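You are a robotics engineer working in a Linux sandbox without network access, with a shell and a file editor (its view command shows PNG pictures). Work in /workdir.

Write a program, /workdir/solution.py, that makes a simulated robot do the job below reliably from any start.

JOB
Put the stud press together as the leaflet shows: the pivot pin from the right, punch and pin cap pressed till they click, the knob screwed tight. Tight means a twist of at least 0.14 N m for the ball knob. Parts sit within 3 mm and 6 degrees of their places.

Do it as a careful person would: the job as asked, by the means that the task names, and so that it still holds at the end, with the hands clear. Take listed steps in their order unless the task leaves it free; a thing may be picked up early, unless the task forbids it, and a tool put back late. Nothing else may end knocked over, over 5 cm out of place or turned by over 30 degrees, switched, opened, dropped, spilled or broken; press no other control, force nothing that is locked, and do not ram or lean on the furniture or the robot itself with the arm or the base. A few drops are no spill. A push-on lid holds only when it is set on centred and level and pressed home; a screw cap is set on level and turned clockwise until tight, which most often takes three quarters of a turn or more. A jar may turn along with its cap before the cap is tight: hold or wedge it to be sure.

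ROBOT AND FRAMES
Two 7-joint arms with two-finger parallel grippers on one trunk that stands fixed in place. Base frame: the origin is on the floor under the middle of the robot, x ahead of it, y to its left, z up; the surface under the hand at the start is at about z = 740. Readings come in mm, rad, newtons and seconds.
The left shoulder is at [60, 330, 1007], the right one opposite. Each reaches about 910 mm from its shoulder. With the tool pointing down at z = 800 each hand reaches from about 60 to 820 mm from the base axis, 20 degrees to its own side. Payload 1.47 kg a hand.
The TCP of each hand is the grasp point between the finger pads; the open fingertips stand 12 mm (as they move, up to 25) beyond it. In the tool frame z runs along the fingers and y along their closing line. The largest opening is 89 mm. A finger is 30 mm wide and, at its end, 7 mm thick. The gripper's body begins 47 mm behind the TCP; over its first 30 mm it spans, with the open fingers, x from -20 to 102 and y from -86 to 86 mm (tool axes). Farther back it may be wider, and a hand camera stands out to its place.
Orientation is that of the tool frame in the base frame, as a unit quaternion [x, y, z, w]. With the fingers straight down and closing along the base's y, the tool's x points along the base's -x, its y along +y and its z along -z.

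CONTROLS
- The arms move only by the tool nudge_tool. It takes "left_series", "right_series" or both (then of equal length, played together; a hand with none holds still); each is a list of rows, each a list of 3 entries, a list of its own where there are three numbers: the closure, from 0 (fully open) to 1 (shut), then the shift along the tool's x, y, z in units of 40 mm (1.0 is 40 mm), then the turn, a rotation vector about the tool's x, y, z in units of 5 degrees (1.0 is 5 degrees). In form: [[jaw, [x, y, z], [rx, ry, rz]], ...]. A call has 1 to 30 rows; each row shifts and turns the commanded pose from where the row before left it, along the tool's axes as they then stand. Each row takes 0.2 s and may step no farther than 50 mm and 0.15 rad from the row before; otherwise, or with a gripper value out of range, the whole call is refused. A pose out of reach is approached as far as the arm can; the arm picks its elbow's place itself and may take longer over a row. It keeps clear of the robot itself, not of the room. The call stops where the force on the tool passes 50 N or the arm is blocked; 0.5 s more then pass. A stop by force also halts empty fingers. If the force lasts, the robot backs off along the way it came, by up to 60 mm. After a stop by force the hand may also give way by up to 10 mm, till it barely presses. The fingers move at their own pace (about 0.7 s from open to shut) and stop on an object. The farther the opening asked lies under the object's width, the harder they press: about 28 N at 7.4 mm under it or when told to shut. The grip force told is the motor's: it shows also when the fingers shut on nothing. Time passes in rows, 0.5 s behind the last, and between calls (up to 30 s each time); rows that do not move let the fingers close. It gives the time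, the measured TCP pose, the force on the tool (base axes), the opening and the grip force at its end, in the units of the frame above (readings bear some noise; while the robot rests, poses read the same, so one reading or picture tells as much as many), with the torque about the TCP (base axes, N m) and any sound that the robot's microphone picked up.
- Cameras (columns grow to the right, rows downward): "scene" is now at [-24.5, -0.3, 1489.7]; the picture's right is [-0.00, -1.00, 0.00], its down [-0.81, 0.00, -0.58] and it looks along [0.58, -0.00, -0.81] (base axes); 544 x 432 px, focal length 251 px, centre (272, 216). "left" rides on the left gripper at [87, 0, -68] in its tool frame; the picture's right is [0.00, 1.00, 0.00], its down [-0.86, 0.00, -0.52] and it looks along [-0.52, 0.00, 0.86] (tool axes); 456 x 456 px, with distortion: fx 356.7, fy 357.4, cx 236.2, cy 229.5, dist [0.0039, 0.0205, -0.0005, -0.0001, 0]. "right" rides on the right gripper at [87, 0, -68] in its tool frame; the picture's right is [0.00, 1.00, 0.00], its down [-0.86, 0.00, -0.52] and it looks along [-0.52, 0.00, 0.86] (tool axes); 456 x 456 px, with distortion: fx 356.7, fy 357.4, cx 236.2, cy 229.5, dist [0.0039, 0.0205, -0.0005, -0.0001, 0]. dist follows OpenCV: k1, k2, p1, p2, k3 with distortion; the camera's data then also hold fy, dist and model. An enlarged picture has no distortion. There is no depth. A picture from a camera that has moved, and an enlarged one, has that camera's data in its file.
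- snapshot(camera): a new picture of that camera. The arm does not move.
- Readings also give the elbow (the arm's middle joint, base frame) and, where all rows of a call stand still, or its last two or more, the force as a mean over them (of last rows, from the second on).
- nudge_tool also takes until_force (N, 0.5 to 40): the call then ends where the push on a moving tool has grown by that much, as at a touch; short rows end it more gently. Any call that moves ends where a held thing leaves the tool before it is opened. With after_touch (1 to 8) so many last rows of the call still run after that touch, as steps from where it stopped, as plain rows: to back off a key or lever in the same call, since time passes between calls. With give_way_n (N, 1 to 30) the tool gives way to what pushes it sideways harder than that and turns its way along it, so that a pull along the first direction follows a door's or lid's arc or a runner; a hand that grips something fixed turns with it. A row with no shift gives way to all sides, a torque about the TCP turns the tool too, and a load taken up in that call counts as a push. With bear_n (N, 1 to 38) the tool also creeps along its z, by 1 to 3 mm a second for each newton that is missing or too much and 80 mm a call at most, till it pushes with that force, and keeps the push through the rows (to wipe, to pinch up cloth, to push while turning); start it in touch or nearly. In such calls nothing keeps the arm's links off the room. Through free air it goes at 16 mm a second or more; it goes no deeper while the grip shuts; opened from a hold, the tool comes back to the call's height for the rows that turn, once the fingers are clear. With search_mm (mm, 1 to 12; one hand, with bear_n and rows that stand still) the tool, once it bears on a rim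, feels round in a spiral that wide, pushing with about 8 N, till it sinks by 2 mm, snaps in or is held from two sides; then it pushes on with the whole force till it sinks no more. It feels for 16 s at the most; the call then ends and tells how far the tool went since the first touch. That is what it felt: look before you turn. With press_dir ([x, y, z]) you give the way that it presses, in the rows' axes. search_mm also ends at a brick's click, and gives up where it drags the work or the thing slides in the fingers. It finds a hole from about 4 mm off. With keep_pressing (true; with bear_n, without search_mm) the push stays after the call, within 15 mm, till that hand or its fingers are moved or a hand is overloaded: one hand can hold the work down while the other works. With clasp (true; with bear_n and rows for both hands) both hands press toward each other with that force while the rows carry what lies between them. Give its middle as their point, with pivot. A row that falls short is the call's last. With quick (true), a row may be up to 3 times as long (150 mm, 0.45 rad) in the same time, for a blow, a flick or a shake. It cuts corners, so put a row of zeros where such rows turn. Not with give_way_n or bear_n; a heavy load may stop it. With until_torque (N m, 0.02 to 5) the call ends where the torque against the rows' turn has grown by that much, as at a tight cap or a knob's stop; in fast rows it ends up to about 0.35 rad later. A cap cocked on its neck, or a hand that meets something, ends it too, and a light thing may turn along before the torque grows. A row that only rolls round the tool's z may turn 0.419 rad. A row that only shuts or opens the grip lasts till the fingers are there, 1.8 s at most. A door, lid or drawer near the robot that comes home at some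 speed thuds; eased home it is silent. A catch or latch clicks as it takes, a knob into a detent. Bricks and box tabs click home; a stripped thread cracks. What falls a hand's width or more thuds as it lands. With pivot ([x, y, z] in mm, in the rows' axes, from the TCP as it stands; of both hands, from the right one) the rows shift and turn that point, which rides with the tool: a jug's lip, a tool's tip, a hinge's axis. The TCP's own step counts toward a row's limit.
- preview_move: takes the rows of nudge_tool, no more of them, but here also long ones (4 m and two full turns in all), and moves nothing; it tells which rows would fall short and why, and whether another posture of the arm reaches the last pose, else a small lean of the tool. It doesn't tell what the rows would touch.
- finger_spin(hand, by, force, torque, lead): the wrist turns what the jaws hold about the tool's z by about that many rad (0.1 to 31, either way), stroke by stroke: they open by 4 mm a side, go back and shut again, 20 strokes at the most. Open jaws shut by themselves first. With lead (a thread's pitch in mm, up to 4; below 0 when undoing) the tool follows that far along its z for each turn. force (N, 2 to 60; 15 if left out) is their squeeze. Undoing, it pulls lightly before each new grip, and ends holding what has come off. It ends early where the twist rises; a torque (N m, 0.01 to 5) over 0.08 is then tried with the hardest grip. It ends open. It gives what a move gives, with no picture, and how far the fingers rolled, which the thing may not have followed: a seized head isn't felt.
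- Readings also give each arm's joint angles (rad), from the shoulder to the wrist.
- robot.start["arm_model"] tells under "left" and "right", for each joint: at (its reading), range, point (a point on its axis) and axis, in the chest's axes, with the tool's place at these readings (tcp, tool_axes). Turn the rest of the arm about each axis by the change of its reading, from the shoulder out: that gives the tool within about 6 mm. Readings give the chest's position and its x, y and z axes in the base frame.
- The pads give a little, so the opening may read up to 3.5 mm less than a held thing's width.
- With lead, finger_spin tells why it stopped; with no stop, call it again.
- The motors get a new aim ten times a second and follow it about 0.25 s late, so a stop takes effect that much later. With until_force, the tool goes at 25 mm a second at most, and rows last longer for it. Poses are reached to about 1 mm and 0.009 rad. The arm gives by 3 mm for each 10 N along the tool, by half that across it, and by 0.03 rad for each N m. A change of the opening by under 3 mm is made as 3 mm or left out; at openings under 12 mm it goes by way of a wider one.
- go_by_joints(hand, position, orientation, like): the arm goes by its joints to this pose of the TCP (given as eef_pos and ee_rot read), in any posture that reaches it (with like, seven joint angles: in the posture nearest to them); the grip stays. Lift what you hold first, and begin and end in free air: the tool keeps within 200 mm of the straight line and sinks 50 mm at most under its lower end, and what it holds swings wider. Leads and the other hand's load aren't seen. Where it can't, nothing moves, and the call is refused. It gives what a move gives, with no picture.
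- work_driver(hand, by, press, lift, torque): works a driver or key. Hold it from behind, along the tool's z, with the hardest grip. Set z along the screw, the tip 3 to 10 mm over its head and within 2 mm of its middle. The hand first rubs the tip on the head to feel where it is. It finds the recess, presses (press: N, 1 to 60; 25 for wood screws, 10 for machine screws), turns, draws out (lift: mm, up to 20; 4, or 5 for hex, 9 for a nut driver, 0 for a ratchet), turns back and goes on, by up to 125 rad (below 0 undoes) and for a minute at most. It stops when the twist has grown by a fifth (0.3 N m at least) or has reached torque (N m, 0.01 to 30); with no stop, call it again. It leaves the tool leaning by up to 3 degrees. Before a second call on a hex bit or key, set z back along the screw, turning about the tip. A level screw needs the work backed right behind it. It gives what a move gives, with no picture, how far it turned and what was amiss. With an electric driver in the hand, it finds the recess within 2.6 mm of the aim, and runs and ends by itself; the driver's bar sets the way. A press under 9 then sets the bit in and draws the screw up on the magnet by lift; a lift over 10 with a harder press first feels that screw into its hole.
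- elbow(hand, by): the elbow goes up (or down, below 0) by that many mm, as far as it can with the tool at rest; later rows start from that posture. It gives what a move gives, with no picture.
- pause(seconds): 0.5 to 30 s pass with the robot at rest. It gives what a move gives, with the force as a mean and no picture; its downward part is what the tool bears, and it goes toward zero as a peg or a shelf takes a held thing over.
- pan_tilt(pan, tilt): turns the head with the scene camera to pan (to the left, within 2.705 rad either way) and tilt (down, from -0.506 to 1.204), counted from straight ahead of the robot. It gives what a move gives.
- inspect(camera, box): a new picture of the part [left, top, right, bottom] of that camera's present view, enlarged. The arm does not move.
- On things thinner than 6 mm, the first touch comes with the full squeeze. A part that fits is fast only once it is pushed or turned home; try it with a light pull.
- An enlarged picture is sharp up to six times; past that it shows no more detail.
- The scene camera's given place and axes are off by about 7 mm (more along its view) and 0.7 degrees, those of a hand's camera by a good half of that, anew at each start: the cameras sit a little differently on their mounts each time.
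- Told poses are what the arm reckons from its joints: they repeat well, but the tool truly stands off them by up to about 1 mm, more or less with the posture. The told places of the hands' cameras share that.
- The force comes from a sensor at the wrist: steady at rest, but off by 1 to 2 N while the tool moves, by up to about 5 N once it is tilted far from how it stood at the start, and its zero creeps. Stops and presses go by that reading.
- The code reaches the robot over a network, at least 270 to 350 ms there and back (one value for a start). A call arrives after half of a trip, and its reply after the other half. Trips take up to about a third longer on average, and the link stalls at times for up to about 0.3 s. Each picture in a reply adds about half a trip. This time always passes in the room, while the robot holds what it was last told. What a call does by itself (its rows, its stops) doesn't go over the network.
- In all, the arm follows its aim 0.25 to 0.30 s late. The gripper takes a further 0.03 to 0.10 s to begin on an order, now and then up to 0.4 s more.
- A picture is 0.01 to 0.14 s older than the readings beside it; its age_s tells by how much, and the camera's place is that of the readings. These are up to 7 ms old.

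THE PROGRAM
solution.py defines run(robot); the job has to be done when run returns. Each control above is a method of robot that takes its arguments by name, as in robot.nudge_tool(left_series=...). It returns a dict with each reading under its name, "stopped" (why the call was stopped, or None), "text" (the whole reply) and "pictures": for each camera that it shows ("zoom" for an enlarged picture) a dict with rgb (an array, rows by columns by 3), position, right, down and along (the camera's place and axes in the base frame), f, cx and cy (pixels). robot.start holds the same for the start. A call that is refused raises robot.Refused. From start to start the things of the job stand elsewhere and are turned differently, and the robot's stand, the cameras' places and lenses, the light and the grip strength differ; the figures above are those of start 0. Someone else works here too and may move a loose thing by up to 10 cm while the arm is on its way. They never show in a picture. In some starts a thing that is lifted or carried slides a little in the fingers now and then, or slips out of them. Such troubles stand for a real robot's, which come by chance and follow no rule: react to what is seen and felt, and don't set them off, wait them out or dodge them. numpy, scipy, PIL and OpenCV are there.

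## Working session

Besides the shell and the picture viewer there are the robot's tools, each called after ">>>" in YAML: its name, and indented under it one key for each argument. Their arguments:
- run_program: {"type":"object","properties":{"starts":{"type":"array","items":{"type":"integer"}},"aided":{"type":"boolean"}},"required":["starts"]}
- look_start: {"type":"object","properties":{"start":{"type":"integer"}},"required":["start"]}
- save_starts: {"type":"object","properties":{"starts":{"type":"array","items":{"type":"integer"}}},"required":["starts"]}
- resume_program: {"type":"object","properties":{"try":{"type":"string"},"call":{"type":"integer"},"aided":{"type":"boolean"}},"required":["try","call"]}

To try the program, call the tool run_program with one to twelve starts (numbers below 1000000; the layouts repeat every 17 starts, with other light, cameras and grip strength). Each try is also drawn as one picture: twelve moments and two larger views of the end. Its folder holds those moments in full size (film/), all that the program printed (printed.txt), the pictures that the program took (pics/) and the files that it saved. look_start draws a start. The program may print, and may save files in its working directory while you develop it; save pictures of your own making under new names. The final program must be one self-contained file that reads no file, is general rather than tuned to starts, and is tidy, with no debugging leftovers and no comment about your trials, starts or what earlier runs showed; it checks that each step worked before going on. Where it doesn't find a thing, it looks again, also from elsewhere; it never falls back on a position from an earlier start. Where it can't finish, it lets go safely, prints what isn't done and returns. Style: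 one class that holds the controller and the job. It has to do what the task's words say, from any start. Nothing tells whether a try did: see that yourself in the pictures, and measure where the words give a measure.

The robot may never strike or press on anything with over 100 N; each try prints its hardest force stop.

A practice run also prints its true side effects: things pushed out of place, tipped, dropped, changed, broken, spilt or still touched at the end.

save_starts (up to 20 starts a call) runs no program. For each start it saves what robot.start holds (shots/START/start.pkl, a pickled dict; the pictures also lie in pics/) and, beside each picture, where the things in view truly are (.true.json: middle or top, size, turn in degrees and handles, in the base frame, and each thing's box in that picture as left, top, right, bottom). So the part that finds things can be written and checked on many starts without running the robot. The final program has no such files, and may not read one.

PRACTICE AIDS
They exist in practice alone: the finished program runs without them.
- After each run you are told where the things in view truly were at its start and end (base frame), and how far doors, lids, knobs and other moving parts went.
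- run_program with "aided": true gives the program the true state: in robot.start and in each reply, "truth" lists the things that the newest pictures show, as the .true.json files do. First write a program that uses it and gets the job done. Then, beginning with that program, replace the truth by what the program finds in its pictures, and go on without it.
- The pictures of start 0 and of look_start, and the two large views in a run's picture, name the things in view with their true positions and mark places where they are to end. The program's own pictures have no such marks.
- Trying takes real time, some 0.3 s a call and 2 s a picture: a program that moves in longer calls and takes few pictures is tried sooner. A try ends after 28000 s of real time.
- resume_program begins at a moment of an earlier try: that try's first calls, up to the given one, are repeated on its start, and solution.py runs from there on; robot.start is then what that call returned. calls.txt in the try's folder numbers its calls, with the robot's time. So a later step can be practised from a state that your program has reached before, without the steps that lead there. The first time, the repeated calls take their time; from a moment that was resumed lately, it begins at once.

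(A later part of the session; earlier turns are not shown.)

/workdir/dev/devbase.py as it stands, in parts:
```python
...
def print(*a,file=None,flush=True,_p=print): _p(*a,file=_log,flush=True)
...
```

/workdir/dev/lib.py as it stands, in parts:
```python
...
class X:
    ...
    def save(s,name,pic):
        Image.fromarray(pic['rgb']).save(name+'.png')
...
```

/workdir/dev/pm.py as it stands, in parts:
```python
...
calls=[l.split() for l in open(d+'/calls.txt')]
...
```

>>> run_program:
  starts: [1038,1039,1040,1051,1054]

```text
start 1038: the program ran to its end; ended at 1074 s after 525 calls; force stops 0; side effects: none; picture: runs/064_start1038/film.png
truly, at the start (base frame, mm): cup die middle [400.0, -185.0, 791.0], turned -90.0 degrees; return spring middle [308.0, 117.0, 762.0], turned -117.0 degrees; press ram middle [399.0, 244.0, 797.0], turned 9.0 degrees; press lever middle [355.0, -98.0, 765.0], turned -108.0 degrees; pivot pin middle [510.0, -185.0, 777.0], turned 90.0 degrees; stud punch middle [455.0, -185.0, 792.0], turned -90.0 degrees; ball knob middle [340.0, 177.0, 768.0], turned -152.0 degrees; press frame middle [430.0, 10.0, 857.0], turned -90.0 degrees; folded teal t-shirt middle [435.0, 386.0, 770.0], turned -89.0 degrees; yellow t-shirt middle [360.0, -377.0, 766.0], its own corners (two of the hem, then the upper outer ends) [[416.0, -332.0, 760.0], [414.0, -364.0, 745.0], [357.0, -349.0, 745.0], [414.0, -481.0, 745.0]], the middle of its top edge [326.0, -393.0, 748.0], 23% lying open; press board middle [425.0, 10.0, 765.0], turned -90.0 degrees; shirt tray middle [470.0, -385.0, 760.0], turned -90.0 degrees; folded teal t-shirt middle [441.0, 392.0, 750.0], turned -91.0 degrees; red t-shirt middle [586.0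, -377.0, 767.0], its own corners (two of the hem, then the upper outer ends) [[675.0, -358.0, 746.0], [604.0, -299.0, 759.0], [530.0, -290.0, 755.0], [621.0, -479.0, 745.0]], the middle of its top edge [478.0, -345.0, 758.0], 24% lying open
truly, at the end (base frame, mm): return spring middle [421.0, 9.0, 920.0], turned -134.0 degrees; press ram middle [421.0, 9.0, 895.0], turned 154.0 degrees; press lever middle [376.0, 9.0, 958.0], turned -90.0 degrees; ball knob middle [294.0, 9.0, 980.0], turned -175.0 degrees; yellow t-shirt middle [360.0, -377.0, 766.0], its own corners (two of the hem, then the upper outer ends) [[416.0, -332.0, 760.0], [414.0, -364.0, 745.0], [357.0, -349.0, 745.0], [414.0, -481.0, 745.0]], the middle of its top edge [326.0, -393.0, 748.0], 23% lying open; folded teal t-shirt middle [435.0, 386.0, 770.0], turned -89.0 degrees; folded teal t-shirt middle [441.0, 392.0, 750.0], turned -91.0 degrees; shirt tray middle [470.0, -385.0, 760.0], turned -90.0 degrees; address label middle [533.0, -635.0, 815.0], turned -90.0 degrees; red t-shirt middle [586.0, -377.0, 767.0], its own corners (two of the hem, then the upper outer ends) [[675.0, -358.0, 746.0], [604.0, -299.0, 759.0], [530.0, -290.0, 755.0], [621.0, -479.0, 745.0]], the middle of its top edge [478.0, -345.0, 758.0], 24% lying open
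The knob stands a twist of 0.25 N m.
The stud press is put together.

start 1039: the program ran to its end; ended at 1072 s after 545 calls; force stops 0; side effects: none; picture: runs/064_start1039/film.png
truly, at the start (base frame, mm): cup die middle [400.0, -185.0, 791.0], turned -90.0 degrees; return spring middle [352.0, 231.0, 762.0], turned -166.0 degrees; press ram middle [461.0, 131.0, 797.0], turned -64.0 degrees; press lever middle [500.0, -122.0, 765.0], turned -85.0 degrees; pivot pin middle [510.0, -185.0, 777.0], turned 90.0 degrees; stud punch middle [455.0, -185.0, 792.0], turned -90.0 degrees; pin cap middle [401.0, 187.0, 756.0], turned -108.0 degrees; ball knob middle [304.0, 104.0, 768.0], turned 15.0 degrees; press frame middle [430.0, 10.0, 857.0], turned -90.0 degrees; press board middle [425.0, 10.0, 765.0], turned -90.0 degrees; yellow t-shirt middle [360.0, -377.0, 766.0], its own corners (two of the hem, then the upper outer ends) [[416.0, -332.0, 760.0], [413.0, -364.0, 745.0], [357.0, -349.0, 745.0], [414.0, -481.0, 745.0]], the middle of its top edge [326.0, -393.0, 748.0], 23% lying open; folded teal t-shirt middle [435.0, 386.0, 770.0], turned -89.0 degrees; folded teal t-shirt middle [441.0, 391.0, 750.0], turned -91.0 degrees; shirt tray middle [470.0, -385.0, 760.0], turned -90.0 degrees; stud press leaflet middle [700.0, 260.0, 873.0], turned -85.0 degrees
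truly, at the end (base frame, mm): return spring middle [421.0, 11.0, 920.0], turned -75.0 degrees; press ram middle [421.0, 11.0, 895.0], turned -144.0 degrees; press lever middle [376.0, 11.0, 958.0], turned -91.0 degrees; pivot pin middle [459.0, 9.0, 954.0], turned -1.0 degrees; pin cap middle [459.0, 33.0, 954.0], turned -1.0 degrees; ball knob middle [294.0, 12.0, 980.0], turned 46.0 degrees; yellow t-shirt middle [360.0, -377.0, 766.0], its own corners (two of the hem, then the upper outer ends) [[416.0, -332.0, 760.0], [413.0, -364.0, 745.0], [357.0, -349.0, 745.0], [414.0, -481.0, 745.0]], the middle of its top edge [326.0, -393.0, 748.0], 23% lying open; folded teal t-shirt middle [435.0, 386.0, 770.0], turned -89.0 degrees; folded teal t-shirt middle [441.0, 391.0, 750.0], turned -91.0 degrees; shirt tray middle [470.0, -385.0, 760.0], turned -90.0 degrees; address label middle [533.0, -635.0, 815.0], turned -90.0 degrees; red t-shirt middle [585.0, -378.0, 767.0], its own corners (two of the hem, then the upper outer ends) [[674.0, -358.0, 746.0], [604.0, -299.0, 759.0], [530.0, -290.0, 755.0], [620.0, -479.0, 745.0]], the middle of its top edge [478.0, -345.0, 758.0], 24% lying open
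At the cap: the left hand missed the cap.
The knob stands a twist of 0.25 N m.
The stud press is put together.

start 1040: the program ran to its end; ended at 1067 s after 513 calls; force stops 0; side effects: none; picture: runs/064_start1040/film.png
truly, at the start (base frame, mm): cup die middle [450.0, -235.0, 791.0], turned -90.0 degrees; return spring middle [347.0, 101.0, 762.0], turned -147.0 degrees; press ram middle [673.0, 196.0, 752.0], turned 105.0 degrees; press lever middle [425.0, -187.0, 765.0], turned 95.0 degrees; pivot pin middle [560.0, -235.0, 777.0], turned 90.0 degrees; stud punch middle [505.0, -235.0, 792.0], turned -90.0 degrees; pin cap middle [430.0, 110.0, 756.0], turned 60.0 degrees; ball knob middle [483.0, 56.0, 768.0], turned -88.0 degrees; press frame middle [480.0, -40.0, 857.0], turned -90.0 degrees; folded teal t-shirt middle [485.0, 336.0, 770.0], turned -89.0 degrees; press board middle [475.0, -40.0, 765.0], turned -90.0 degrees; folded teal t-shirt middle [491.0, 342.0, 750.0], turned -91.0 degrees; yellow t-shirt middle [410.0, -427.0, 766.0], its own corners (two of the hem, then the upper outer ends) [[466.0, -382.0, 760.0], [464.0, -414.0, 745.0], [407.0, -399.0, 745.0], [464.0, -531.0, 745.0]], the middle of its top edge [376.0, -443.0, 748.0], 23% lying open; shirt tray middle [520.0, -435.0, 760.0], turned -90.0 degrees; red t-shirt middle [636.0, -427.0, 767.0], its own corners (two of the hem, then the upper outer ends) [[725.0, -408.0, 746.0], [654.0, -349.0, 759.0], [580.0, -340.0, 755.0], [671.0, -529.0, 745.0]], the middle of its top edge [528.0, -395.0, 758.0], 24% lying open; stud press leaflet middle [826.0, 255.0, 873.0], turned -92.0 degrees
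truly, at the end (base frame, mm): return spring middle [470.0, -41.0, 920.0], turned -115.0 degrees; press ram middle [470.0, -42.0, 895.0], turned -84.0 degrees; press lever middle [425.0, -42.0, 958.0], turned -89.0 degrees; pivot pin middle [508.0, -43.0, 954.0], turned 1.0 degrees; pin cap middle [508.0, -19.0, 954.0], turned -179.0 degrees; ball knob middle [343.0, -43.0, 980.0], turned -20.0 degrees; yellow t-shirt middle [410.0, -427.0, 766.0], its own corners (two of the hem, then the upper outer ends) [[466.0, -382.0, 760.0], [464.0, -414.0, 745.0], [407.0, -399.0, 745.0], [464.0, -531.0, 745.0]], the middle of its top edge [376.0, -443.0, 748.0], 23% lying open; folded teal t-shirt middle [485.0, 336.0, 770.0], turned -89.0 degrees; folded teal t-shirt middle [491.0, 342.0, 750.0], turned -91.0 degrees; shirt tray middle [520.0, -435.0, 760.0], turned -90.0 degrees
truly, parts that move: brown mailer left inner wall turns from 90 (shut) to 0 (open) degrees: 0 at the start, 0 to 0 on the way, 0 at the end; brown mailer left wall top turns from 90 (shut) to 0 (open) degrees: 0 at the start, 0 to 0 on the way, 0 at the end
The knob stands a twist of 0.21 N m.
The stud press is put together.

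start 1051: the program ran to its end; ended at 1081 s after 532 calls; force stops 0; side effects: none; picture: runs/064_start1051/film.png
truly, at the start (base frame, mm): cup die middle [500.0, -235.0, 791.0], turned -90.0 degrees; return spring middle [532.0, 55.0, 762.0], turned -90.0 degrees; press ram middle [680.0, -50.0, 788.0], turned -31.0 degrees; press lever middle [527.0, -155.0, 765.0], turned -90.0 degrees; pivot pin middle [610.0, -235.0, 777.0], turned 90.0 degrees; stud punch middle [555.0, -235.0, 792.0], turned -90.0 degrees; pin cap middle [352.0, 127.0, 747.0], turned 54.0 degrees; ball knob middle [459.0, 92.0, 768.0], turned 16.0 degrees; yellow t-shirt middle [460.0, -427.0, 766.0], its own corners (two of the hem, then the upper outer ends) [[516.0, -382.0, 760.0], [514.0, -414.0, 745.0], [457.0, -399.0, 745.0], [514.0, -531.0, 745.0]], the middle of its top edge [426.0, -443.0, 748.0], 23% lying open; press frame middle [530.0, -40.0, 857.0], turned -90.0 degrees; press board middle [525.0, -40.0, 765.0], turned -90.0 degrees; shirt tray middle [570.0, -435.0, 760.0], turned -90.0 degrees; folded teal t-shirt middle [535.0, 336.0, 770.0], turned -89.0 degrees
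truly, at the end (base frame, mm): return spring middle [520.0, -43.0, 920.0], turned 62.0 degrees; press ram middle [520.0, -43.0, 895.0], turned -178.0 degrees; press lever middle [474.0, -43.0, 958.0], turned -89.0 degrees; pin cap middle [558.0, -19.0, 954.0], turned 1.0 degrees; ball knob middle [392.0, -44.0, 980.0], turned -7.0 degrees; yellow t-shirt middle [460.0, -427.0, 766.0], its own corners (two of the hem, then the upper outer ends) [[516.0, -382.0, 760.0], [514.0, -414.0, 745.0], [457.0, -399.0, 745.0], [514.0, -531.0, 745.0]], the middle of its top edge [426.0, -443.0, 748.0], 23% lying open; folded teal t-shirt middle [535.0, 336.0, 770.0], turned -89.0 degrees; folded teal t-shirt middle [541.0, 342.0, 750.0], turned -91.0 degrees; shirt tray middle [570.0, -435.0, 760.0], turned -90.0 degrees
The knob stands a twist of 0.22 N m.
The stud press is put together.

start 1054: the program ran to its end; ended at 1055 s after 520 calls; force stops 0; side effects: none; picture: runs/064_start1054/film.png
truly, at the start (base frame, mm): cup die middle [450.0, -235.0, 791.0], turned -90.0 degrees; return spring middle [640.0, 61.0, 752.0], turned -87.0 degrees; press ram middle [516.0, 111.0, 797.0], turned -79.0 degrees; press lever middle [477.0, -155.0, 765.0], turned -90.0 degrees; pivot pin middle [560.0, -235.0, 777.0], turned 90.0 degrees; stud punch middle [505.0, -235.0, 792.0], turned -90.0 degrees; pin cap middle [463.0, 137.0, 756.0], turned -43.0 degrees; ball knob middle [403.0, 54.0, 768.0], turned -170.0 degrees; press frame middle [480.0, -40.0, 857.0], turned -90.0 degrees; yellow t-shirt middle [410.0, -427.0, 766.0], its own corners (two of the hem, then the upper outer ends) [[466.0, -382.0, 760.0], [464.0, -414.0, 745.0], [407.0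, -399.0, 745.0], [464.0, -531.0, 745.0]], the middle of its top edge [376.0, -443.0, 748.0], 23% lying open; press board middle [475.0, -40.0, 765.0], turned -90.0 degrees; shirt tray middle [520.0, -435.0, 760.0], turned -90.0 degrees; red t-shirt middle [636.0, -427.0, 767.0], its own corners (two of the hem, then the upper outer ends) [[725.0, -408.0, 746.0], [654.0, -349.0, 759.0], [580.0, -340.0, 755.0], [671.0, -529.0, 745.0]], the middle of its top edge [528.0, -395.0, 758.0], 24% lying open; folded teal t-shirt middle [485.0, 336.0, 770.0], turned -89.0 degrees
truly, at the end (base frame, mm): return spring middle [469.0, -41.0, 920.0], turned 89.0 degrees; press ram middle [469.0, -42.0, 895.0], turned 52.0 degrees; press lever middle [423.0, -41.0, 958.0], turned -90.0 degrees; pivot pin middle [507.0, -43.0, 954.0], turned 0.0 degrees; pin cap middle [507.0, -19.0, 954.0], turned 0.0 degrees; ball knob middle [341.0, -42.0, 980.0], turned 138.0 degrees; yellow t-shirt middle [410.0, -427.0, 766.0], its own corners (two of the hem, then the upper outer ends) [[466.0, -382.0, 760.0], [464.0, -414.0, 745.0], [407.0, -399.0, 745.0], [464.0, -531.0, 745.0]], the middle of its top edge [376.0, -443.0, 748.0], 23% lying open; folded teal t-shirt middle [485.0, 336.0, 770.0], turned -89.0 degrees; folded teal t-shirt middle [491.0, 342.0, 750.0], turned -91.0 degrees; shirt tray middle [520.0, -435.0, 760.0], turned -90.0 degrees
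truly, parts that move: brown mailer left inner wall turns from 90 (shut) to 0 (open) degrees: 0 at the start, 0 to 0 on the way, 0 at the end; brown mailer left wall top turns from 90 (shut) to 0 (open) degrees: 0 at the start, 0 to 0 on the way, 0 at the end; brown mailer left front ear turns from 90 (shut) to 0 (open) degrees: -0 at the start, -0 to -0 on the way, -0 at the end
The knob stands a twist of 0.24 N m.
The stud press is put together.
```

```bash
cd /workdir; python3 dev/endpics.py 064; cp /tmp/m.png /tmp/e.png; cat dev/pm.py; python3 - <<'EOF'
import re
for run in ('064_start1038','064_start1039','064_start1040','064_start1051','064_start1054'):
    L=[l.split() for l in open(f'runs/{run}/calls.txt')]; S=''.join(l[3][0] for l in L); T=[float(l[1]) for l in L]
    ms=list(re.finditer('iiiniii(n+)',S))
    for m in ms[2:3]:
        a,b=m.span(1); print(run,L[a][0],[round(T[i]-T[i-1],1) for i in range(a,min(b,a+30))])
    if '1039' in run: print(' '.join(f'{l[0]}{l[3][0]}' for l in L[380:]))
EOF
```

```text
# pm.py run-dir first last cols scale : montage of the pictures of these calls
import glob,os,sys
sys.path.insert(0,'/workdir/dev')
from PIL import Image, ImageDraw
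d=sys.argv[1]; a,b,cols,sc=int(sys.argv[2]),int(sys.argv[3]),int(sys.argv[4]),float(sys.argv[5])
calls=[l.split() for l in open(d+'/calls.txt')]
ins=[int(c[0]) for c in calls if c[3]=='inspect']
pics=sorted(glob.glob(d+'/pics/*_zoom.png'),key=lambda f:int(os.path.basename(f).split('_')[0]))
m=dict(zip(ins,pics)); sel=[c for c in ins if a<=c<=b]
ims=[Image.open(m[c]).convert('RGB') for c in sel]; ims=[i.resize((int(i.width*sc),int(i.height*sc))) for i in ims]
w=max(i.width for i in ims);h=max(i.height for i in ims); W=Image.new('RGB',(w*cols,h*((len(ims)+cols-1)//cols)))
for k,i in enumerate(ims): ImageDraw.Draw(i).text((3,3),str(sel[k]),fill=(255,255,0)); W.paste(i,((k%cols)*w,(k//cols)*h))
W.save('/tmp/m.png'); print(len(sel))
064_start1038 196 [2.9, 1.2, 3.1, 1.1, 6.9, 5.8, 2.0, 1.9]
064_start1039 197 [2.8, 1.1, 3.0, 1.1, 6.9, 5.6, 2.1, 1.9]
381g 382g 383g 384g 385g 386g 387g 388i 389n 390g 391i 392i 393n 394n 395n 396n 397n 398n 399g 400i 401i 402i 403i 404i 405g 406i 407i 408i 409i 410i 411g 412g 413i 414i 415i 416i 417g 418g 419g 420g 421g 422i 423i 424i 425i 426i 427g 428g 429g 430i 431i 432i 433i 434g 435g 436g 437g 438n 439g 440i 441i 442n 443n 444n 445n 446g 447i 448n 449g 450i 451i 452i 453i 454n 455i 456i 457i 458n 459n 460g 461g 462n 463n 464n 465n 466n 467n 468g 469n 470n 471n 472n 473n 474i 475i 476i 477i 478i 479i 480g 481g 482g 483g 484i 485n 486g 487g 488g 489g 490i 491i 492i 493n 494n 495n 496n 497g 498g 499n 500g 501g 502i 503i 504i 505i 506i 507i 508i 509i 510n 511i 512i 513i 514n 515n 516g 517g 518f 519n 520f 521n 522f 523n 524f 525n 526f 527n 528n 529n 530n 531n 532n 533n 534n 535i 536i 537i 538g 539g 540g 541g
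064_start1040 205 [2.9, 1.0, 3.1, 1.0, 6.8, 5.5, 2.0, 1.8]
064_start1051 203 [2.9, 1.1, 3.0, 1.1, 1.9, 1.1, 6.8, 5.5, 1.2, 2.7]
064_start1054 209 [2.8, 1.1, 3.1, 1.0, 6.9, 5.7, 1.3, 1.9]
```

View /tmp/e.png

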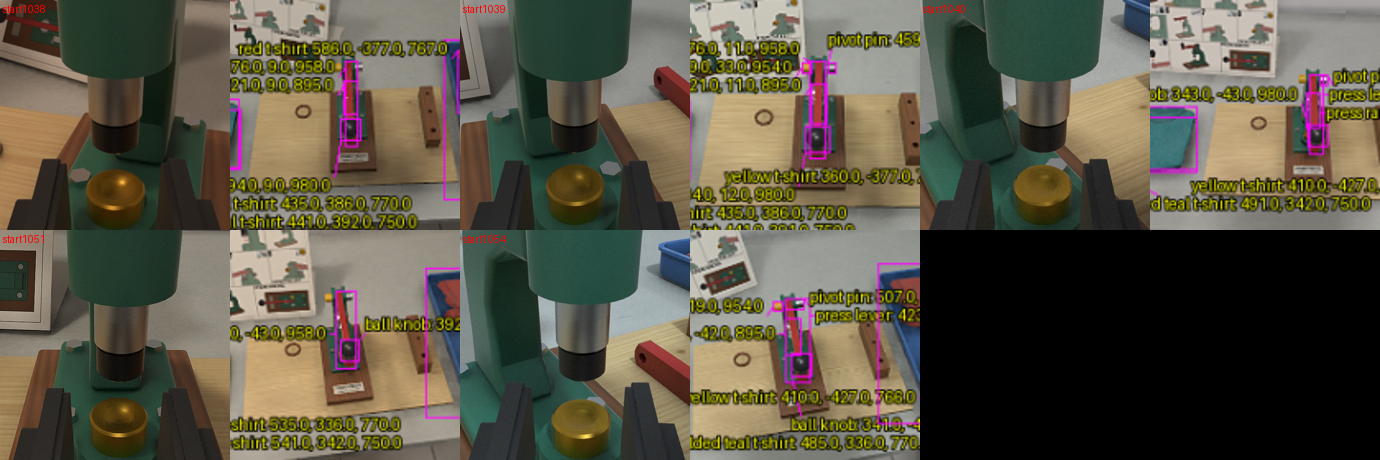

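```bash
cd /workdir && python3 dev/pm.py runs/064_start1039 388 441 6 0.5 && cp /tmp/m.png /tmp/a.png; python3 dev/pm.py runs/064_start1038 440 525 6 0.5; cp /tmp/m.png /tmp/b.png
```

```text
28
26
```

View /tmp/a.png

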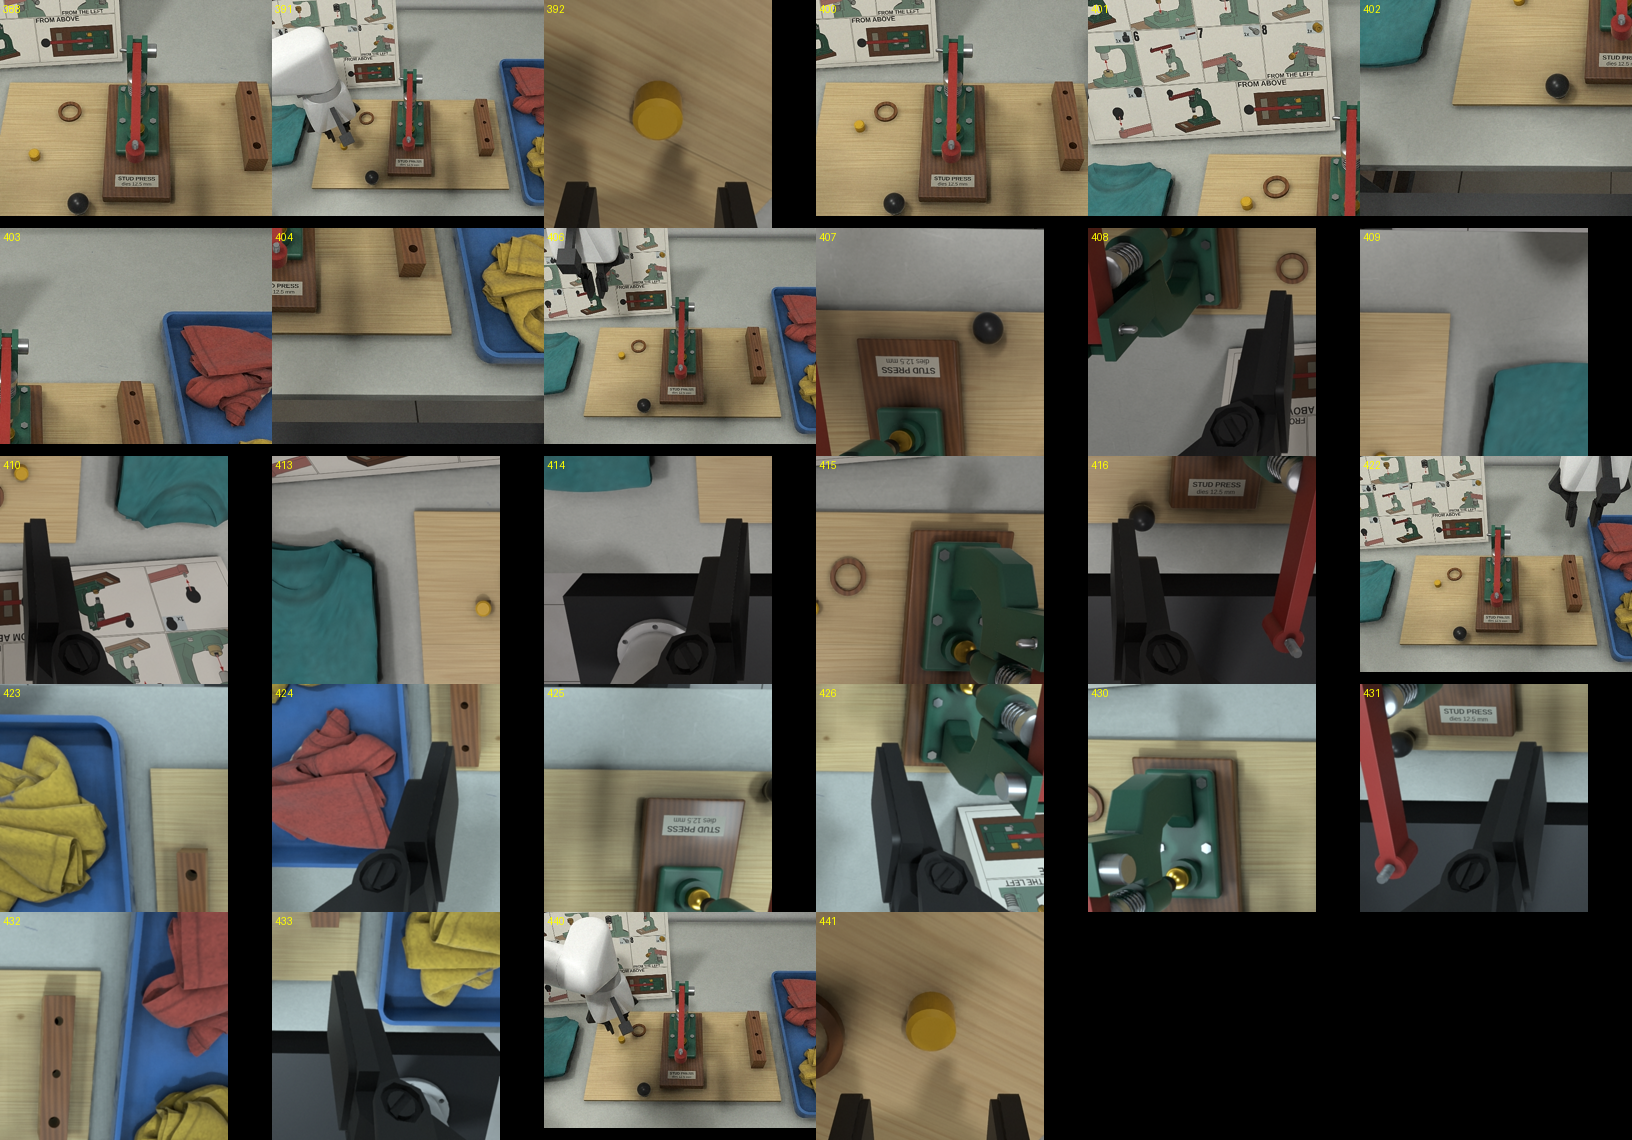

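View /tmp/b.png

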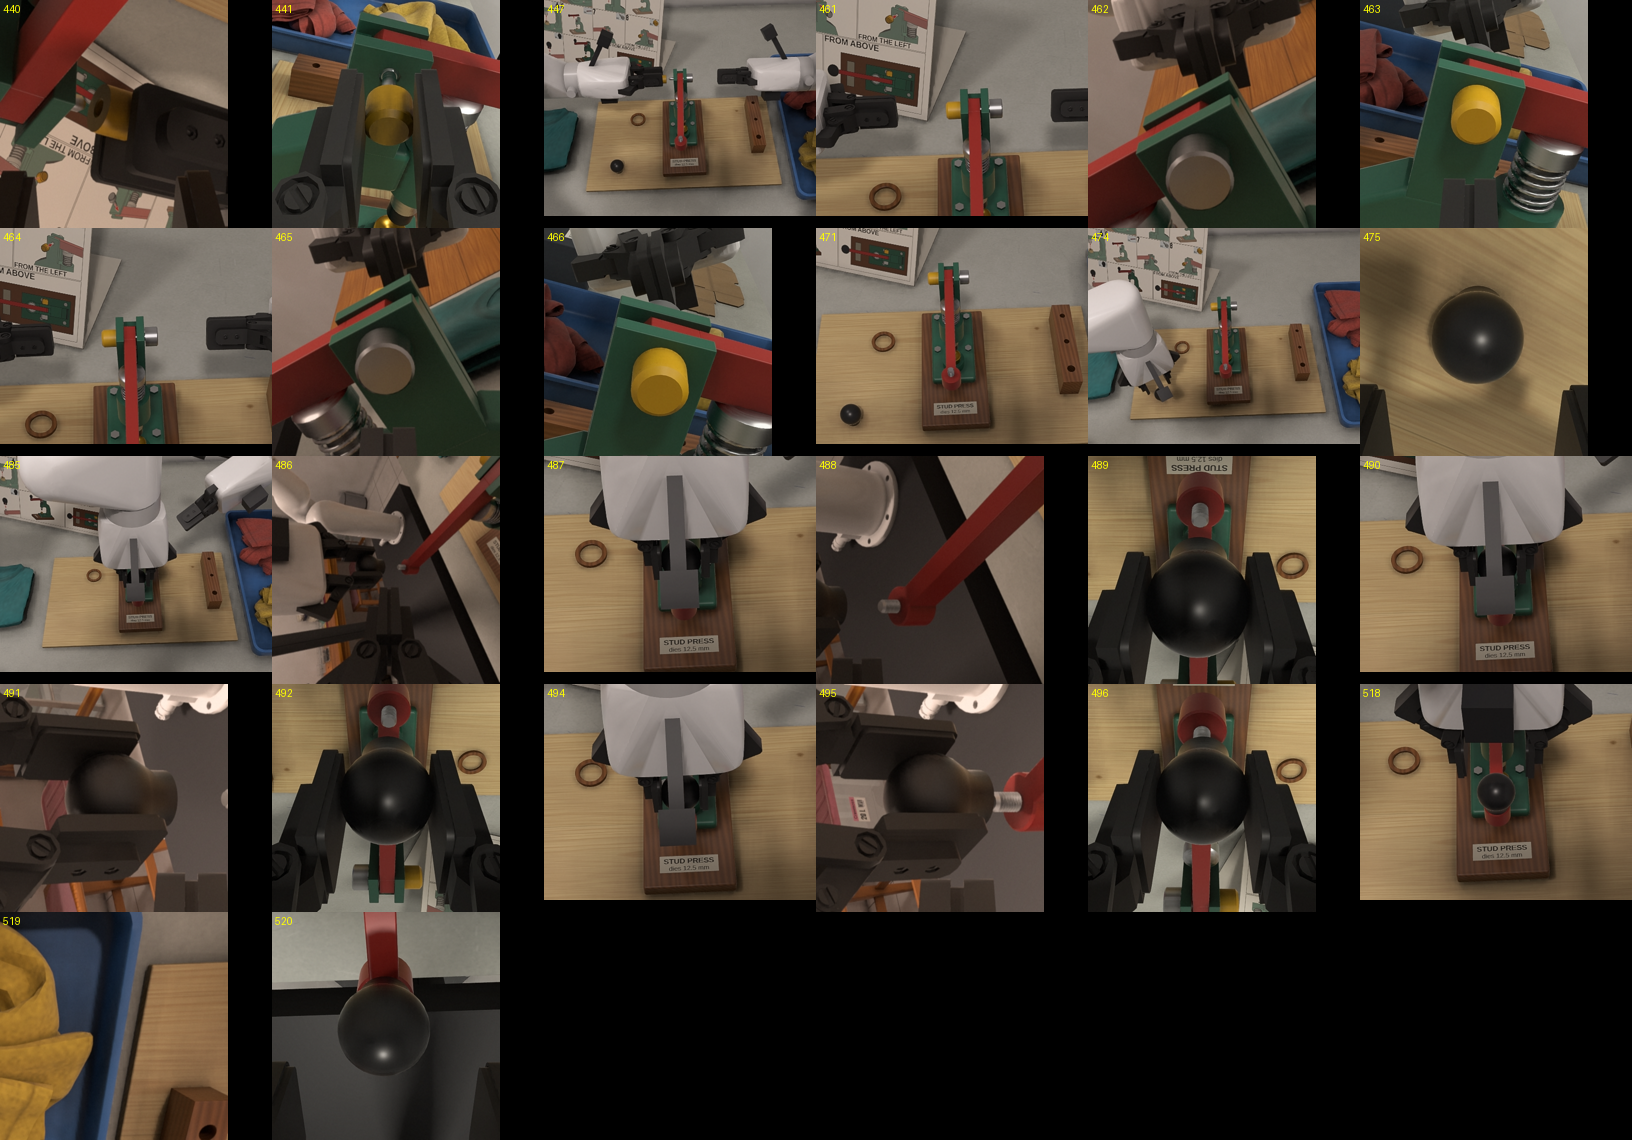

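>>> run_program:
  starts: [1041,1045,1046,1048,1049]

```text
start 1041: the program ran to its end; ended at 1256 s after 639 calls; force stops 0; side effects: none; picture: runs/065_start1041/film.png
truly, at the start (base frame, mm): cup die middle [400.0, -135.0, 791.0], turned -90.0 degrees; return spring middle [301.0, 283.0, 762.0], turned -23.0 degrees; press ram middle [539.0, 207.0, 797.0], turned -136.0 degrees; press lever middle [427.0, -55.0, 765.0], turned -90.0 degrees; pivot pin middle [510.0, -135.0, 777.0], turned 90.0 degrees; stud punch middle [455.0, -135.0, 792.0], turned -90.0 degrees; pin cap middle [415.0, 288.0, 756.0], turned 16.0 degrees; ball knob middle [432.0, 239.0, 768.0], turned 162.0 degrees; press frame middle [430.0, 60.0, 857.0], turned -90.0 degrees; press board middle [425.0, 60.0, 765.0], turned -90.0 degrees; yellow t-shirt middle [360.0, -327.0, 766.0], its own corners (two of the hem, then the upper outer ends) [[416.0, -282.0, 760.0], [414.0, -314.0, 745.0], [357.0, -299.0, 745.0], [414.0, -431.0, 745.0]], the middle of its top edge [326.0, -343.0, 748.0], 23% lying open; folded teal t-shirt middle [435.0, 436.0, 770.0], turned -89.0 degrees; shirt tray middle [470.0, -335.0, 760.0], turned -90.0 degrees
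truly, at the end (base frame, mm): return spring middle [420.0, 59.0, 920.0], turned 49.0 degrees; press ram middle [420.0, 58.0, 895.0], turned -1.0 degrees; press lever middle [375.0, 58.0, 958.0], turned -90.0 degrees; pin cap middle [458.0, 81.0, 954.0], turned 180.0 degrees; ball knob middle [293.0, 58.0, 980.0], turned 154.0 degrees; folded teal t-shirt middle [435.0, 436.0, 770.0], turned -89.0 degrees; yellow t-shirt middle [360.0, -327.0, 766.0], its own corners (two of the hem, then the upper outer ends) [[416.0, -282.0, 760.0], [414.0, -314.0, 745.0], [357.0, -299.0, 745.0], [414.0, -431.0, 745.0]], the middle of its top edge [326.0, -343.0, 748.0], 23% lying open; folded teal t-shirt middle [441.0, 442.0, 750.0], turned -91.0 degrees; address label middle [533.0, -585.0, 815.0], turned -90.0 degrees; shirt tray middle [470.0, -335.0, 760.0], turned -90.0 degrees; brown mailer left inner wall middle [365.0, -631.0, 741.0], turned to 0.0 degrees (shut 90.0, open 0.0); red t-shirt middle [585.0, -327.0, 767.0], its own corners (two of the hem, then the upper outer ends) [[675.0, -308.0, 746.0], [604.0, -249.0, 759.0], [530.0, -240.0, 755.0], [621.0, -429.0, 745.0]], the middle of its top edge [478.0, -295.0, 758.0], 24% lying open; label feeder middle [576.0, -585.0, 777.0], turned -90.0 degrees
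truly, parts that move: brown mailer left inner wall turns from 90 (shut) to 0 (open) degrees: 0 at the start, 0 to 0 on the way, 0 at the end; brown mailer left wall top turns from 90 (shut) to 0 (open) degrees: 0 at the start, 0 to 0 on the way, 0 at the end; brown mailer left outer wall turns from 90 (shut) to 0 (open) degrees: -0 at the start, -0 to -0 on the way, -0 at the end; brown mailer left front ear turns from 90 (shut) to 0 (open) degrees: -0 at the start, -0 to -0 on the way, -0 at the end; brown mailer left back ear turns from 90 (shut) to 0 (open) degrees: 0 at the start, 0 to 0 on the way, 0 at the end
At the ram: the left arm can't get to its place.
The knob stands a twist of 0.21 N m.
The stud press is put together.

start 1045: the program ran to its end; ended at 1074 s after 567 calls; force stops 0; side effects: none; picture: runs/065_start1045/film.png
truly, at the start (base frame, mm): cup die middle [400.0, -185.0, 791.0], turned -90.0 degrees; return spring middle [534.0, 112.0, 762.0], turned -76.0 degrees; press ram middle [233.0, 60.0, 751.0], turned 114.0 degrees; press lever middle [345.0, -120.0, 765.0], turned -99.0 degrees; pivot pin middle [510.0, -185.0, 777.0], turned 90.0 degrees; stud punch middle [455.0, -185.0, 792.0], turned -90.0 degrees; pin cap middle [434.0, 246.0, 756.0], turned 65.0 degrees; ball knob middle [313.0, 158.0, 768.0], turned 165.0 degrees; press frame middle [430.0, 10.0, 857.0], turned -90.0 degrees; press board middle [425.0, 10.0, 765.0], turned -90.0 degrees; folded teal t-shirt middle [435.0, 386.0, 770.0], turned -89.0 degrees; stud press leaflet middle [734.0, 284.0, 873.0], turned -106.0 degrees; folded teal t-shirt middle [441.0, 391.0, 750.0], turned -91.0 degrees; yellow t-shirt middle [360.0, -377.0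, 766.0], its own corners (two of the hem, then the upper outer ends) [[416.0, -332.0, 760.0], [413.0, -364.0, 745.0], [357.0, -349.0, 745.0], [414.0, -481.0, 745.0]], the middle of its top edge [326.0, -393.0, 748.0], 23% lying open; shirt tray middle [470.0, -385.0, 760.0], turned -90.0 degrees
truly, at the end (base frame, mm): return spring middle [419.0, 7.0, 920.0], turned 167.0 degrees; press ram middle [419.0, 8.0, 895.0], turned -81.0 degrees; press lever middle [374.0, 7.0, 958.0], turned -89.0 degrees; pivot pin middle [457.0, 7.0, 954.0], turned 1.0 degrees; pin cap middle [457.0, 31.0, 954.0], turned -179.0 degrees; ball knob middle [292.0, 6.0, 980.0], turned 153.0 degrees; yellow t-shirt middle [360.0, -377.0, 766.0], its own corners (two of the hem, then the upper outer ends) [[416.0, -332.0, 760.0], [413.0, -364.0, 745.0], [357.0, -349.0, 745.0], [414.0, -481.0, 745.0]], the middle of its top edge [326.0, -393.0, 748.0], 23% lying open; folded teal t-shirt middle [435.0, 386.0, 770.0], turned -89.0 degrees; folded teal t-shirt middle [441.0, 391.0, 750.0], turned -91.0 degrees; shirt tray middle [470.0, -385.0, 760.0], turned -90.0 degrees; address label middle [533.0, -635.0, 815.0], turned -90.0 degrees; red t-shirt middle [585.0, -378.0, 767.0], its own corners (two of the hem, then the upper outer ends) [[674.0, -358.0, 746.0], [604.0, -299.0, 759.0], [530.0, -290.0, 755.0], [620.0, -479.0, 745.0]], the middle of its top edge [478.0, -345.0, 758.0], 24% lying open
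The knob stands a twist of 0.24 N m.
The stud press is put together.

start 1046: the program ran to its end; ended at 1112 s after 542 calls; force stops 0; side effects: none; picture: runs/065_start1046/film.png
truly, at the start (base frame, mm): cup die middle [400.0, -135.0, 791.0], turned -90.0 degrees; return spring middle [309.0, 245.0, 762.0], turned -35.0 degrees; press ram middle [612.0, 200.0, 782.0], turned 156.0 degrees; press lever middle [426.0, -55.0, 765.0], turned -90.0 degrees; pivot pin middle [510.0, -135.0, 777.0], turned 90.0 degrees; stud punch middle [455.0, -135.0, 792.0], turned -90.0 degrees; pin cap middle [373.0, 218.0, 756.0], turned 91.0 degrees; ball knob middle [296.0, 159.0, 768.0], turned 26.0 degrees; press frame middle [430.0, 60.0, 857.0], turned -90.0 degrees; press board middle [425.0, 60.0, 765.0], turned -90.0 degrees; yellow t-shirt middle [360.0, -327.0, 766.0], its own corners (two of the hem, then the upper outer ends) [[416.0, -282.0, 760.0], [413.0, -314.0, 745.0], [357.0, -299.0, 745.0], [414.0, -431.0, 745.0]], the middle of its top edge [326.0, -343.0, 748.0], 23% lying open; shirt tray middle [470.0, -335.0, 760.0], turned -90.0 degrees; red t-shirt middle [585.0, -328.0, 767.0], its own corners (two of the hem, then the upper outer ends) [[674.0, -308.0, 746.0], [604.0, -249.0, 759.0], [530.0, -240.0, 755.0], [620.0, -429.0, 745.0]], the middle of its top edge [478.0, -295.0, 758.0], 24% lying open; folded teal t-shirt middle [435.0, 436.0, 770.0], turned -89.0 degrees
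truly, at the end (base frame, mm): return spring middle [420.0, 58.0, 920.0], turned -66.0 degrees; press ram middle [419.0, 58.0, 895.0], turned 93.0 degrees; press lever middle [374.0, 58.0, 958.0], turned -90.0 degrees; pivot pin middle [458.0, 57.0, 954.0], turned 1.0 degrees; pin cap middle [458.0, 81.0, 954.0], turned -179.0 degrees; ball knob middle [292.0, 57.0, 980.0], turned 19.0 degrees; folded teal t-shirt middle [435.0, 436.0, 770.0], turned -89.0 degrees; yellow t-shirt middle [360.0, -327.0, 766.0], its own corners (two of the hem, then the upper outer ends) [[416.0, -282.0, 760.0], [413.0, -314.0, 745.0], [357.0, -299.0, 745.0], [414.0, -431.0, 745.0]], the middle of its top edge [326.0, -343.0, 748.0], 23% lying open; folded teal t-shirt middle [441.0, 441.0, 750.0], turned -91.0 degrees; address label middle [533.0, -585.0, 815.0], turned -90.0 degrees; shirt tray middle [470.0, -335.0, 760.0], turned -90.0 degrees; brown mailer left inner wall middle [365.0, -631.0, 741.0], turned to 0.0 degrees (shut 90.0, open 0.0); red t-shirt middle [585.0, -328.0, 767.0], its own corners (two of the hem, then the upper outer ends) [[674.0, -308.0, 746.0], [604.0, -249.0, 759.0], [530.0, -240.0, 755.0], [620.0, -429.0, 745.0]], the middle of its top edge [478.0, -295.0, 758.0], 24% lying open; label feeder middle [576.0, -585.0, 777.0], turned -90.0 degrees
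truly, parts that move: brown mailer left inner wall turns from 90 (shut) to 0 (open) degrees: 0 at the start, 0 to 0 on the way, 0 at the end
The knob stands a twist of 0.25 N m.
The stud press is put together.

start 1048: the program ran to its end; ended at 1239 s after 634 calls; force stops 0; side effects: none; picture: runs/065_start1048/film.png
truly, at the start (base frame, mm): cup die middle [450.0, -235.0, 791.0], turned -90.0 degrees; return spring middle [396.0, 107.0, 762.0], turned -112.0 degrees; press ram middle [675.0, 34.0, 752.0], turned 90.0 degrees; press lever middle [477.0, -155.0, 765.0], turned -90.0 degrees; pivot pin middle [560.0, -235.0, 777.0], turned 90.0 degrees; stud punch middle [505.0, -235.0, 792.0], turned -90.0 degrees; pin cap middle [448.0, 197.0, 756.0], turned -180.0 degrees; ball knob middle [342.0, 114.0, 768.0], turned -85.0 degrees; press frame middle [480.0, -40.0, 857.0], turned -90.0 degrees; press board middle [475.0, -40.0, 765.0], turned -90.0 degrees; yellow t-shirt middle [410.0, -427.0, 766.0], its own corners (two of the hem, then the upper outer ends) [[466.0, -382.0, 760.0], [464.0, -414.0, 745.0], [407.0, -399.0, 745.0], [464.0, -531.0, 745.0]], the middle of its top edge [376.0, -443.0, 748.0], 23% lying open; folded teal t-shirt middle [485.0, 336.0, 770.0], turned -89.0 degrees; shirt tray middle [520.0, -435.0, 760.0], turned -90.0 degrees; folded teal t-shirt middle [491.0, 342.0, 750.0], turned -91.0 degrees; red t-shirt middle [636.0, -427.0, 767.0], its own corners (two of the hem, then the upper outer ends) [[725.0, -408.0, 746.0], [654.0, -349.0, 759.0], [580.0, -340.0, 755.0], [671.0, -529.0, 745.0]], the middle of its top edge [528.0, -395.0, 758.0], 24% lying open
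truly, at the end (base frame, mm): return spring middle [470.0, -41.0, 920.0], turned -128.0 degrees; press ram middle [470.0, -41.0, 895.0], turned -153.0 degrees; press lever middle [424.0, -41.0, 958.0], turned -90.0 degrees; pin cap middle [508.0, -19.0, 954.0], turned 180.0 degrees; ball knob middle [342.0, -41.0, 980.0], turned -79.0 degrees; yellow t-shirt middle [410.0, -427.0, 766.0], its own corners (two of the hem, then the upper outer ends) [[466.0, -382.0, 760.0], [464.0, -414.0, 745.0], [407.0, -399.0, 745.0], [464.0, -531.0, 745.0]], the middle of its top edge [376.0, -443.0, 748.0], 23% lying open; folded teal t-shirt middle [485.0, 336.0, 770.0], turned -89.0 degrees; folded teal t-shirt middle [491.0, 342.0, 750.0], turned -91.0 degrees; shirt tray middle [520.0, -435.0, 760.0], turned -90.0 degrees
The knob stands a twist of 0.23 N m.
The stud press is put together.

start 1049: the program ran to its end; ended at 1143 s after 572 calls; force stops 0; side effects: none; picture: runs/065_start1049/film.png
truly, at the start (base frame, mm): cup die middle [450.0, -235.0, 791.0], turned -90.0 degrees; return spring middle [341.0, 114.0, 762.0], turned -120.0 degrees; press ram middle [263.0, 30.0, 750.0], turned -98.0 degrees; press lever middle [487.0, -152.0, 765.0], turned 92.0 degrees; pivot pin middle [560.0, -235.0, 777.0], turned 90.0 degrees; stud punch middle [505.0, -235.0, 792.0], turned -90.0 degrees; pin cap middle [392.0, 202.0, 756.0], turned 130.0 degrees; ball knob middle [458.0, 113.0, 768.0], turned 95.0 degrees; press frame middle [480.0, -40.0, 857.0], turned -90.0 degrees; yellow t-shirt middle [410.0, -427.0, 766.0], its own corners (two of the hem, then the upper outer ends) [[466.0, -382.0, 760.0], [464.0, -414.0, 745.0],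 [407.0, -399.0, 745.0], [464.0, -531.0, 745.0]], the middle of its top edge [376.0, -443.0, 748.0], 23% lying open; press board middle [475.0, -40.0, 765.0], turned -90.0 degrees; shirt tray middle [520.0, -435.0, 760.0], turned -90.0 degrees; folded teal t-shirt middle [485.0, 336.0, 770.0], turned -89.0 degrees; red t-shirt middle [636.0, -427.0, 767.0], its own corners (two of the hem, then the upper outer ends) [[725.0, -408.0, 746.0], [654.0, -349.0, 759.0], [580.0, -340.0, 755.0], [671.0, -529.0, 745.0]], the middle of its top edge [528.0, -395.0, 758.0], 24% lying open
truly, at the end (base frame, mm): return spring middle [469.0, -43.0, 920.0], turned -118.0 degrees; press ram middle [469.0, -43.0, 895.0], turned -56.0 degrees; press lever middle [423.0, -44.0, 958.0], turned -89.0 degrees; pin cap middle [507.0, -20.0, 954.0], turned -179.0 degrees; ball knob middle [341.0, -46.0, 980.0], turned 76.0 degrees; yellow t-shirt middle [410.0, -427.0, 766.0], its own corners (two of the hem, then the upper outer ends) [[466.0, -382.0, 760.0], [464.0, -414.0, 745.0], [407.0, -399.0, 745.0], [464.0, -531.0, 745.0]], the middle of its top edge [376.0, -443.0, 748.0], 23% lying open; folded teal t-shirt middle [485.0, 336.0, 770.0], turned -89.0 degrees; folded teal t-shirt middle [491.0, 342.0, 750.0], turned -91.0 degrees; shirt tray middle [520.0, -435.0, 760.0], turned -90.0 degrees
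At the lever: the pin slipped out.
The knob stands a twist of 0.21 N m.
The stud press is put together.
```

```bash
cd /workdir; python3 dev/endpics.py 065; cp /tmp/m.png /tmp/e.png; python3 - <<'EOF'
import re,glob,os,json
from PIL import Image, ImageDraw
rows=[]
for d in sorted(glob.glob('runs/064_*')+glob.glob('runs/065_*')):
    L=[l.split() for l in open(d+'/calls.txt')]; S=''.join(l[3][0] for l in L)
    ins=[int(c[0]) for c in L if c[3]=='inspect']
    pics=sorted(glob.glob(d+'/pics/*_zoom.png'),key=lambda f:int(os.path.basename(f).split('_')[0])); m=dict(zip(ins,pics))
    ms=list(re.finditer('nniiiiii',S)); a=int(L[ms[-1].start()+2][0])
    im=Image.open(m[a]).convert('RGB').resize((320,254)); ImageDraw.Draw(im).text((3,3),d[-4:],fill=(255,0,0)); rows.append(im)
    if '1041' in d: print(' '.join(f'{l[0]}{l[3][0]}' for l in L[130:330]))
W=Image.new('RGB',(320*5,254*2))
for k,r in enumerate(rows): W.paste(r,(320*(k%5),254*(k//5)))
W.save('/tmp/p.png')
EOF
cat runs/065_start1041/printed.txt runs/065_start1049/printed.txt
```

```text
131i 132i 133n 134i 135i 136i 137n 138n 139n 140n 141i 142i 143i 144g 145g 146g 147g 148g 149i 150n 151g 152i 153n 154n 155n 156n 157n 158n 159n 160n 161n 162n 163n 164i 165i 166i 167n 168g 169g 170i 171n 172n 173n 174n 175g 176g 177n 178g 179g 180i 181i 182i 183i 184i 185g 186i 187i 188i 189i 190g 191i 192n 193g 194g 195i 196g 197i 198n 199n 200n 201n 202n 203n 204n 205n 206n 207n 208n 209i 210i 211i 212g 213g 214g 215g 216g 217g 218g 219i 220n 221g 222i 223i 224n 225n 226n 227n 228n 229g 230g 231g 232g 233g 234i 235n 236g 237g 238g 239i 240i 241i 242i 243n 244i 245i 246i 247n 248n 249n 250n 251n 252n 253n 254n 255i 256i 257i 258g 259g 260g 261g 262i 263g 264i 265i 266i 267i 268i 269g 270i 271n 272g 273i 274i 275n 276n 277n 278n 279g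 280g 281i 282n 283g 284g 285i 286i 287i 288n 289n 290n 291n 292n 293g 294g 295g 296n 297g 298g 299i 300g 301i 302i 303i 304n 305n 306n 307n 308n 309g 310g 311g 312g 313g 314g 315g 316g 317i 318g 319i 320n 321g 322g 323g 324g 325i 326g 327i 328i 329i 330i
At the ram: the left arm can't get to its place.
The knob stands a twist of 0.21 N m.
The stud press is put together.
At the lever: the pin slipped out.
The knob stands a twist of 0.21 N m.
The stud press is put together.
```

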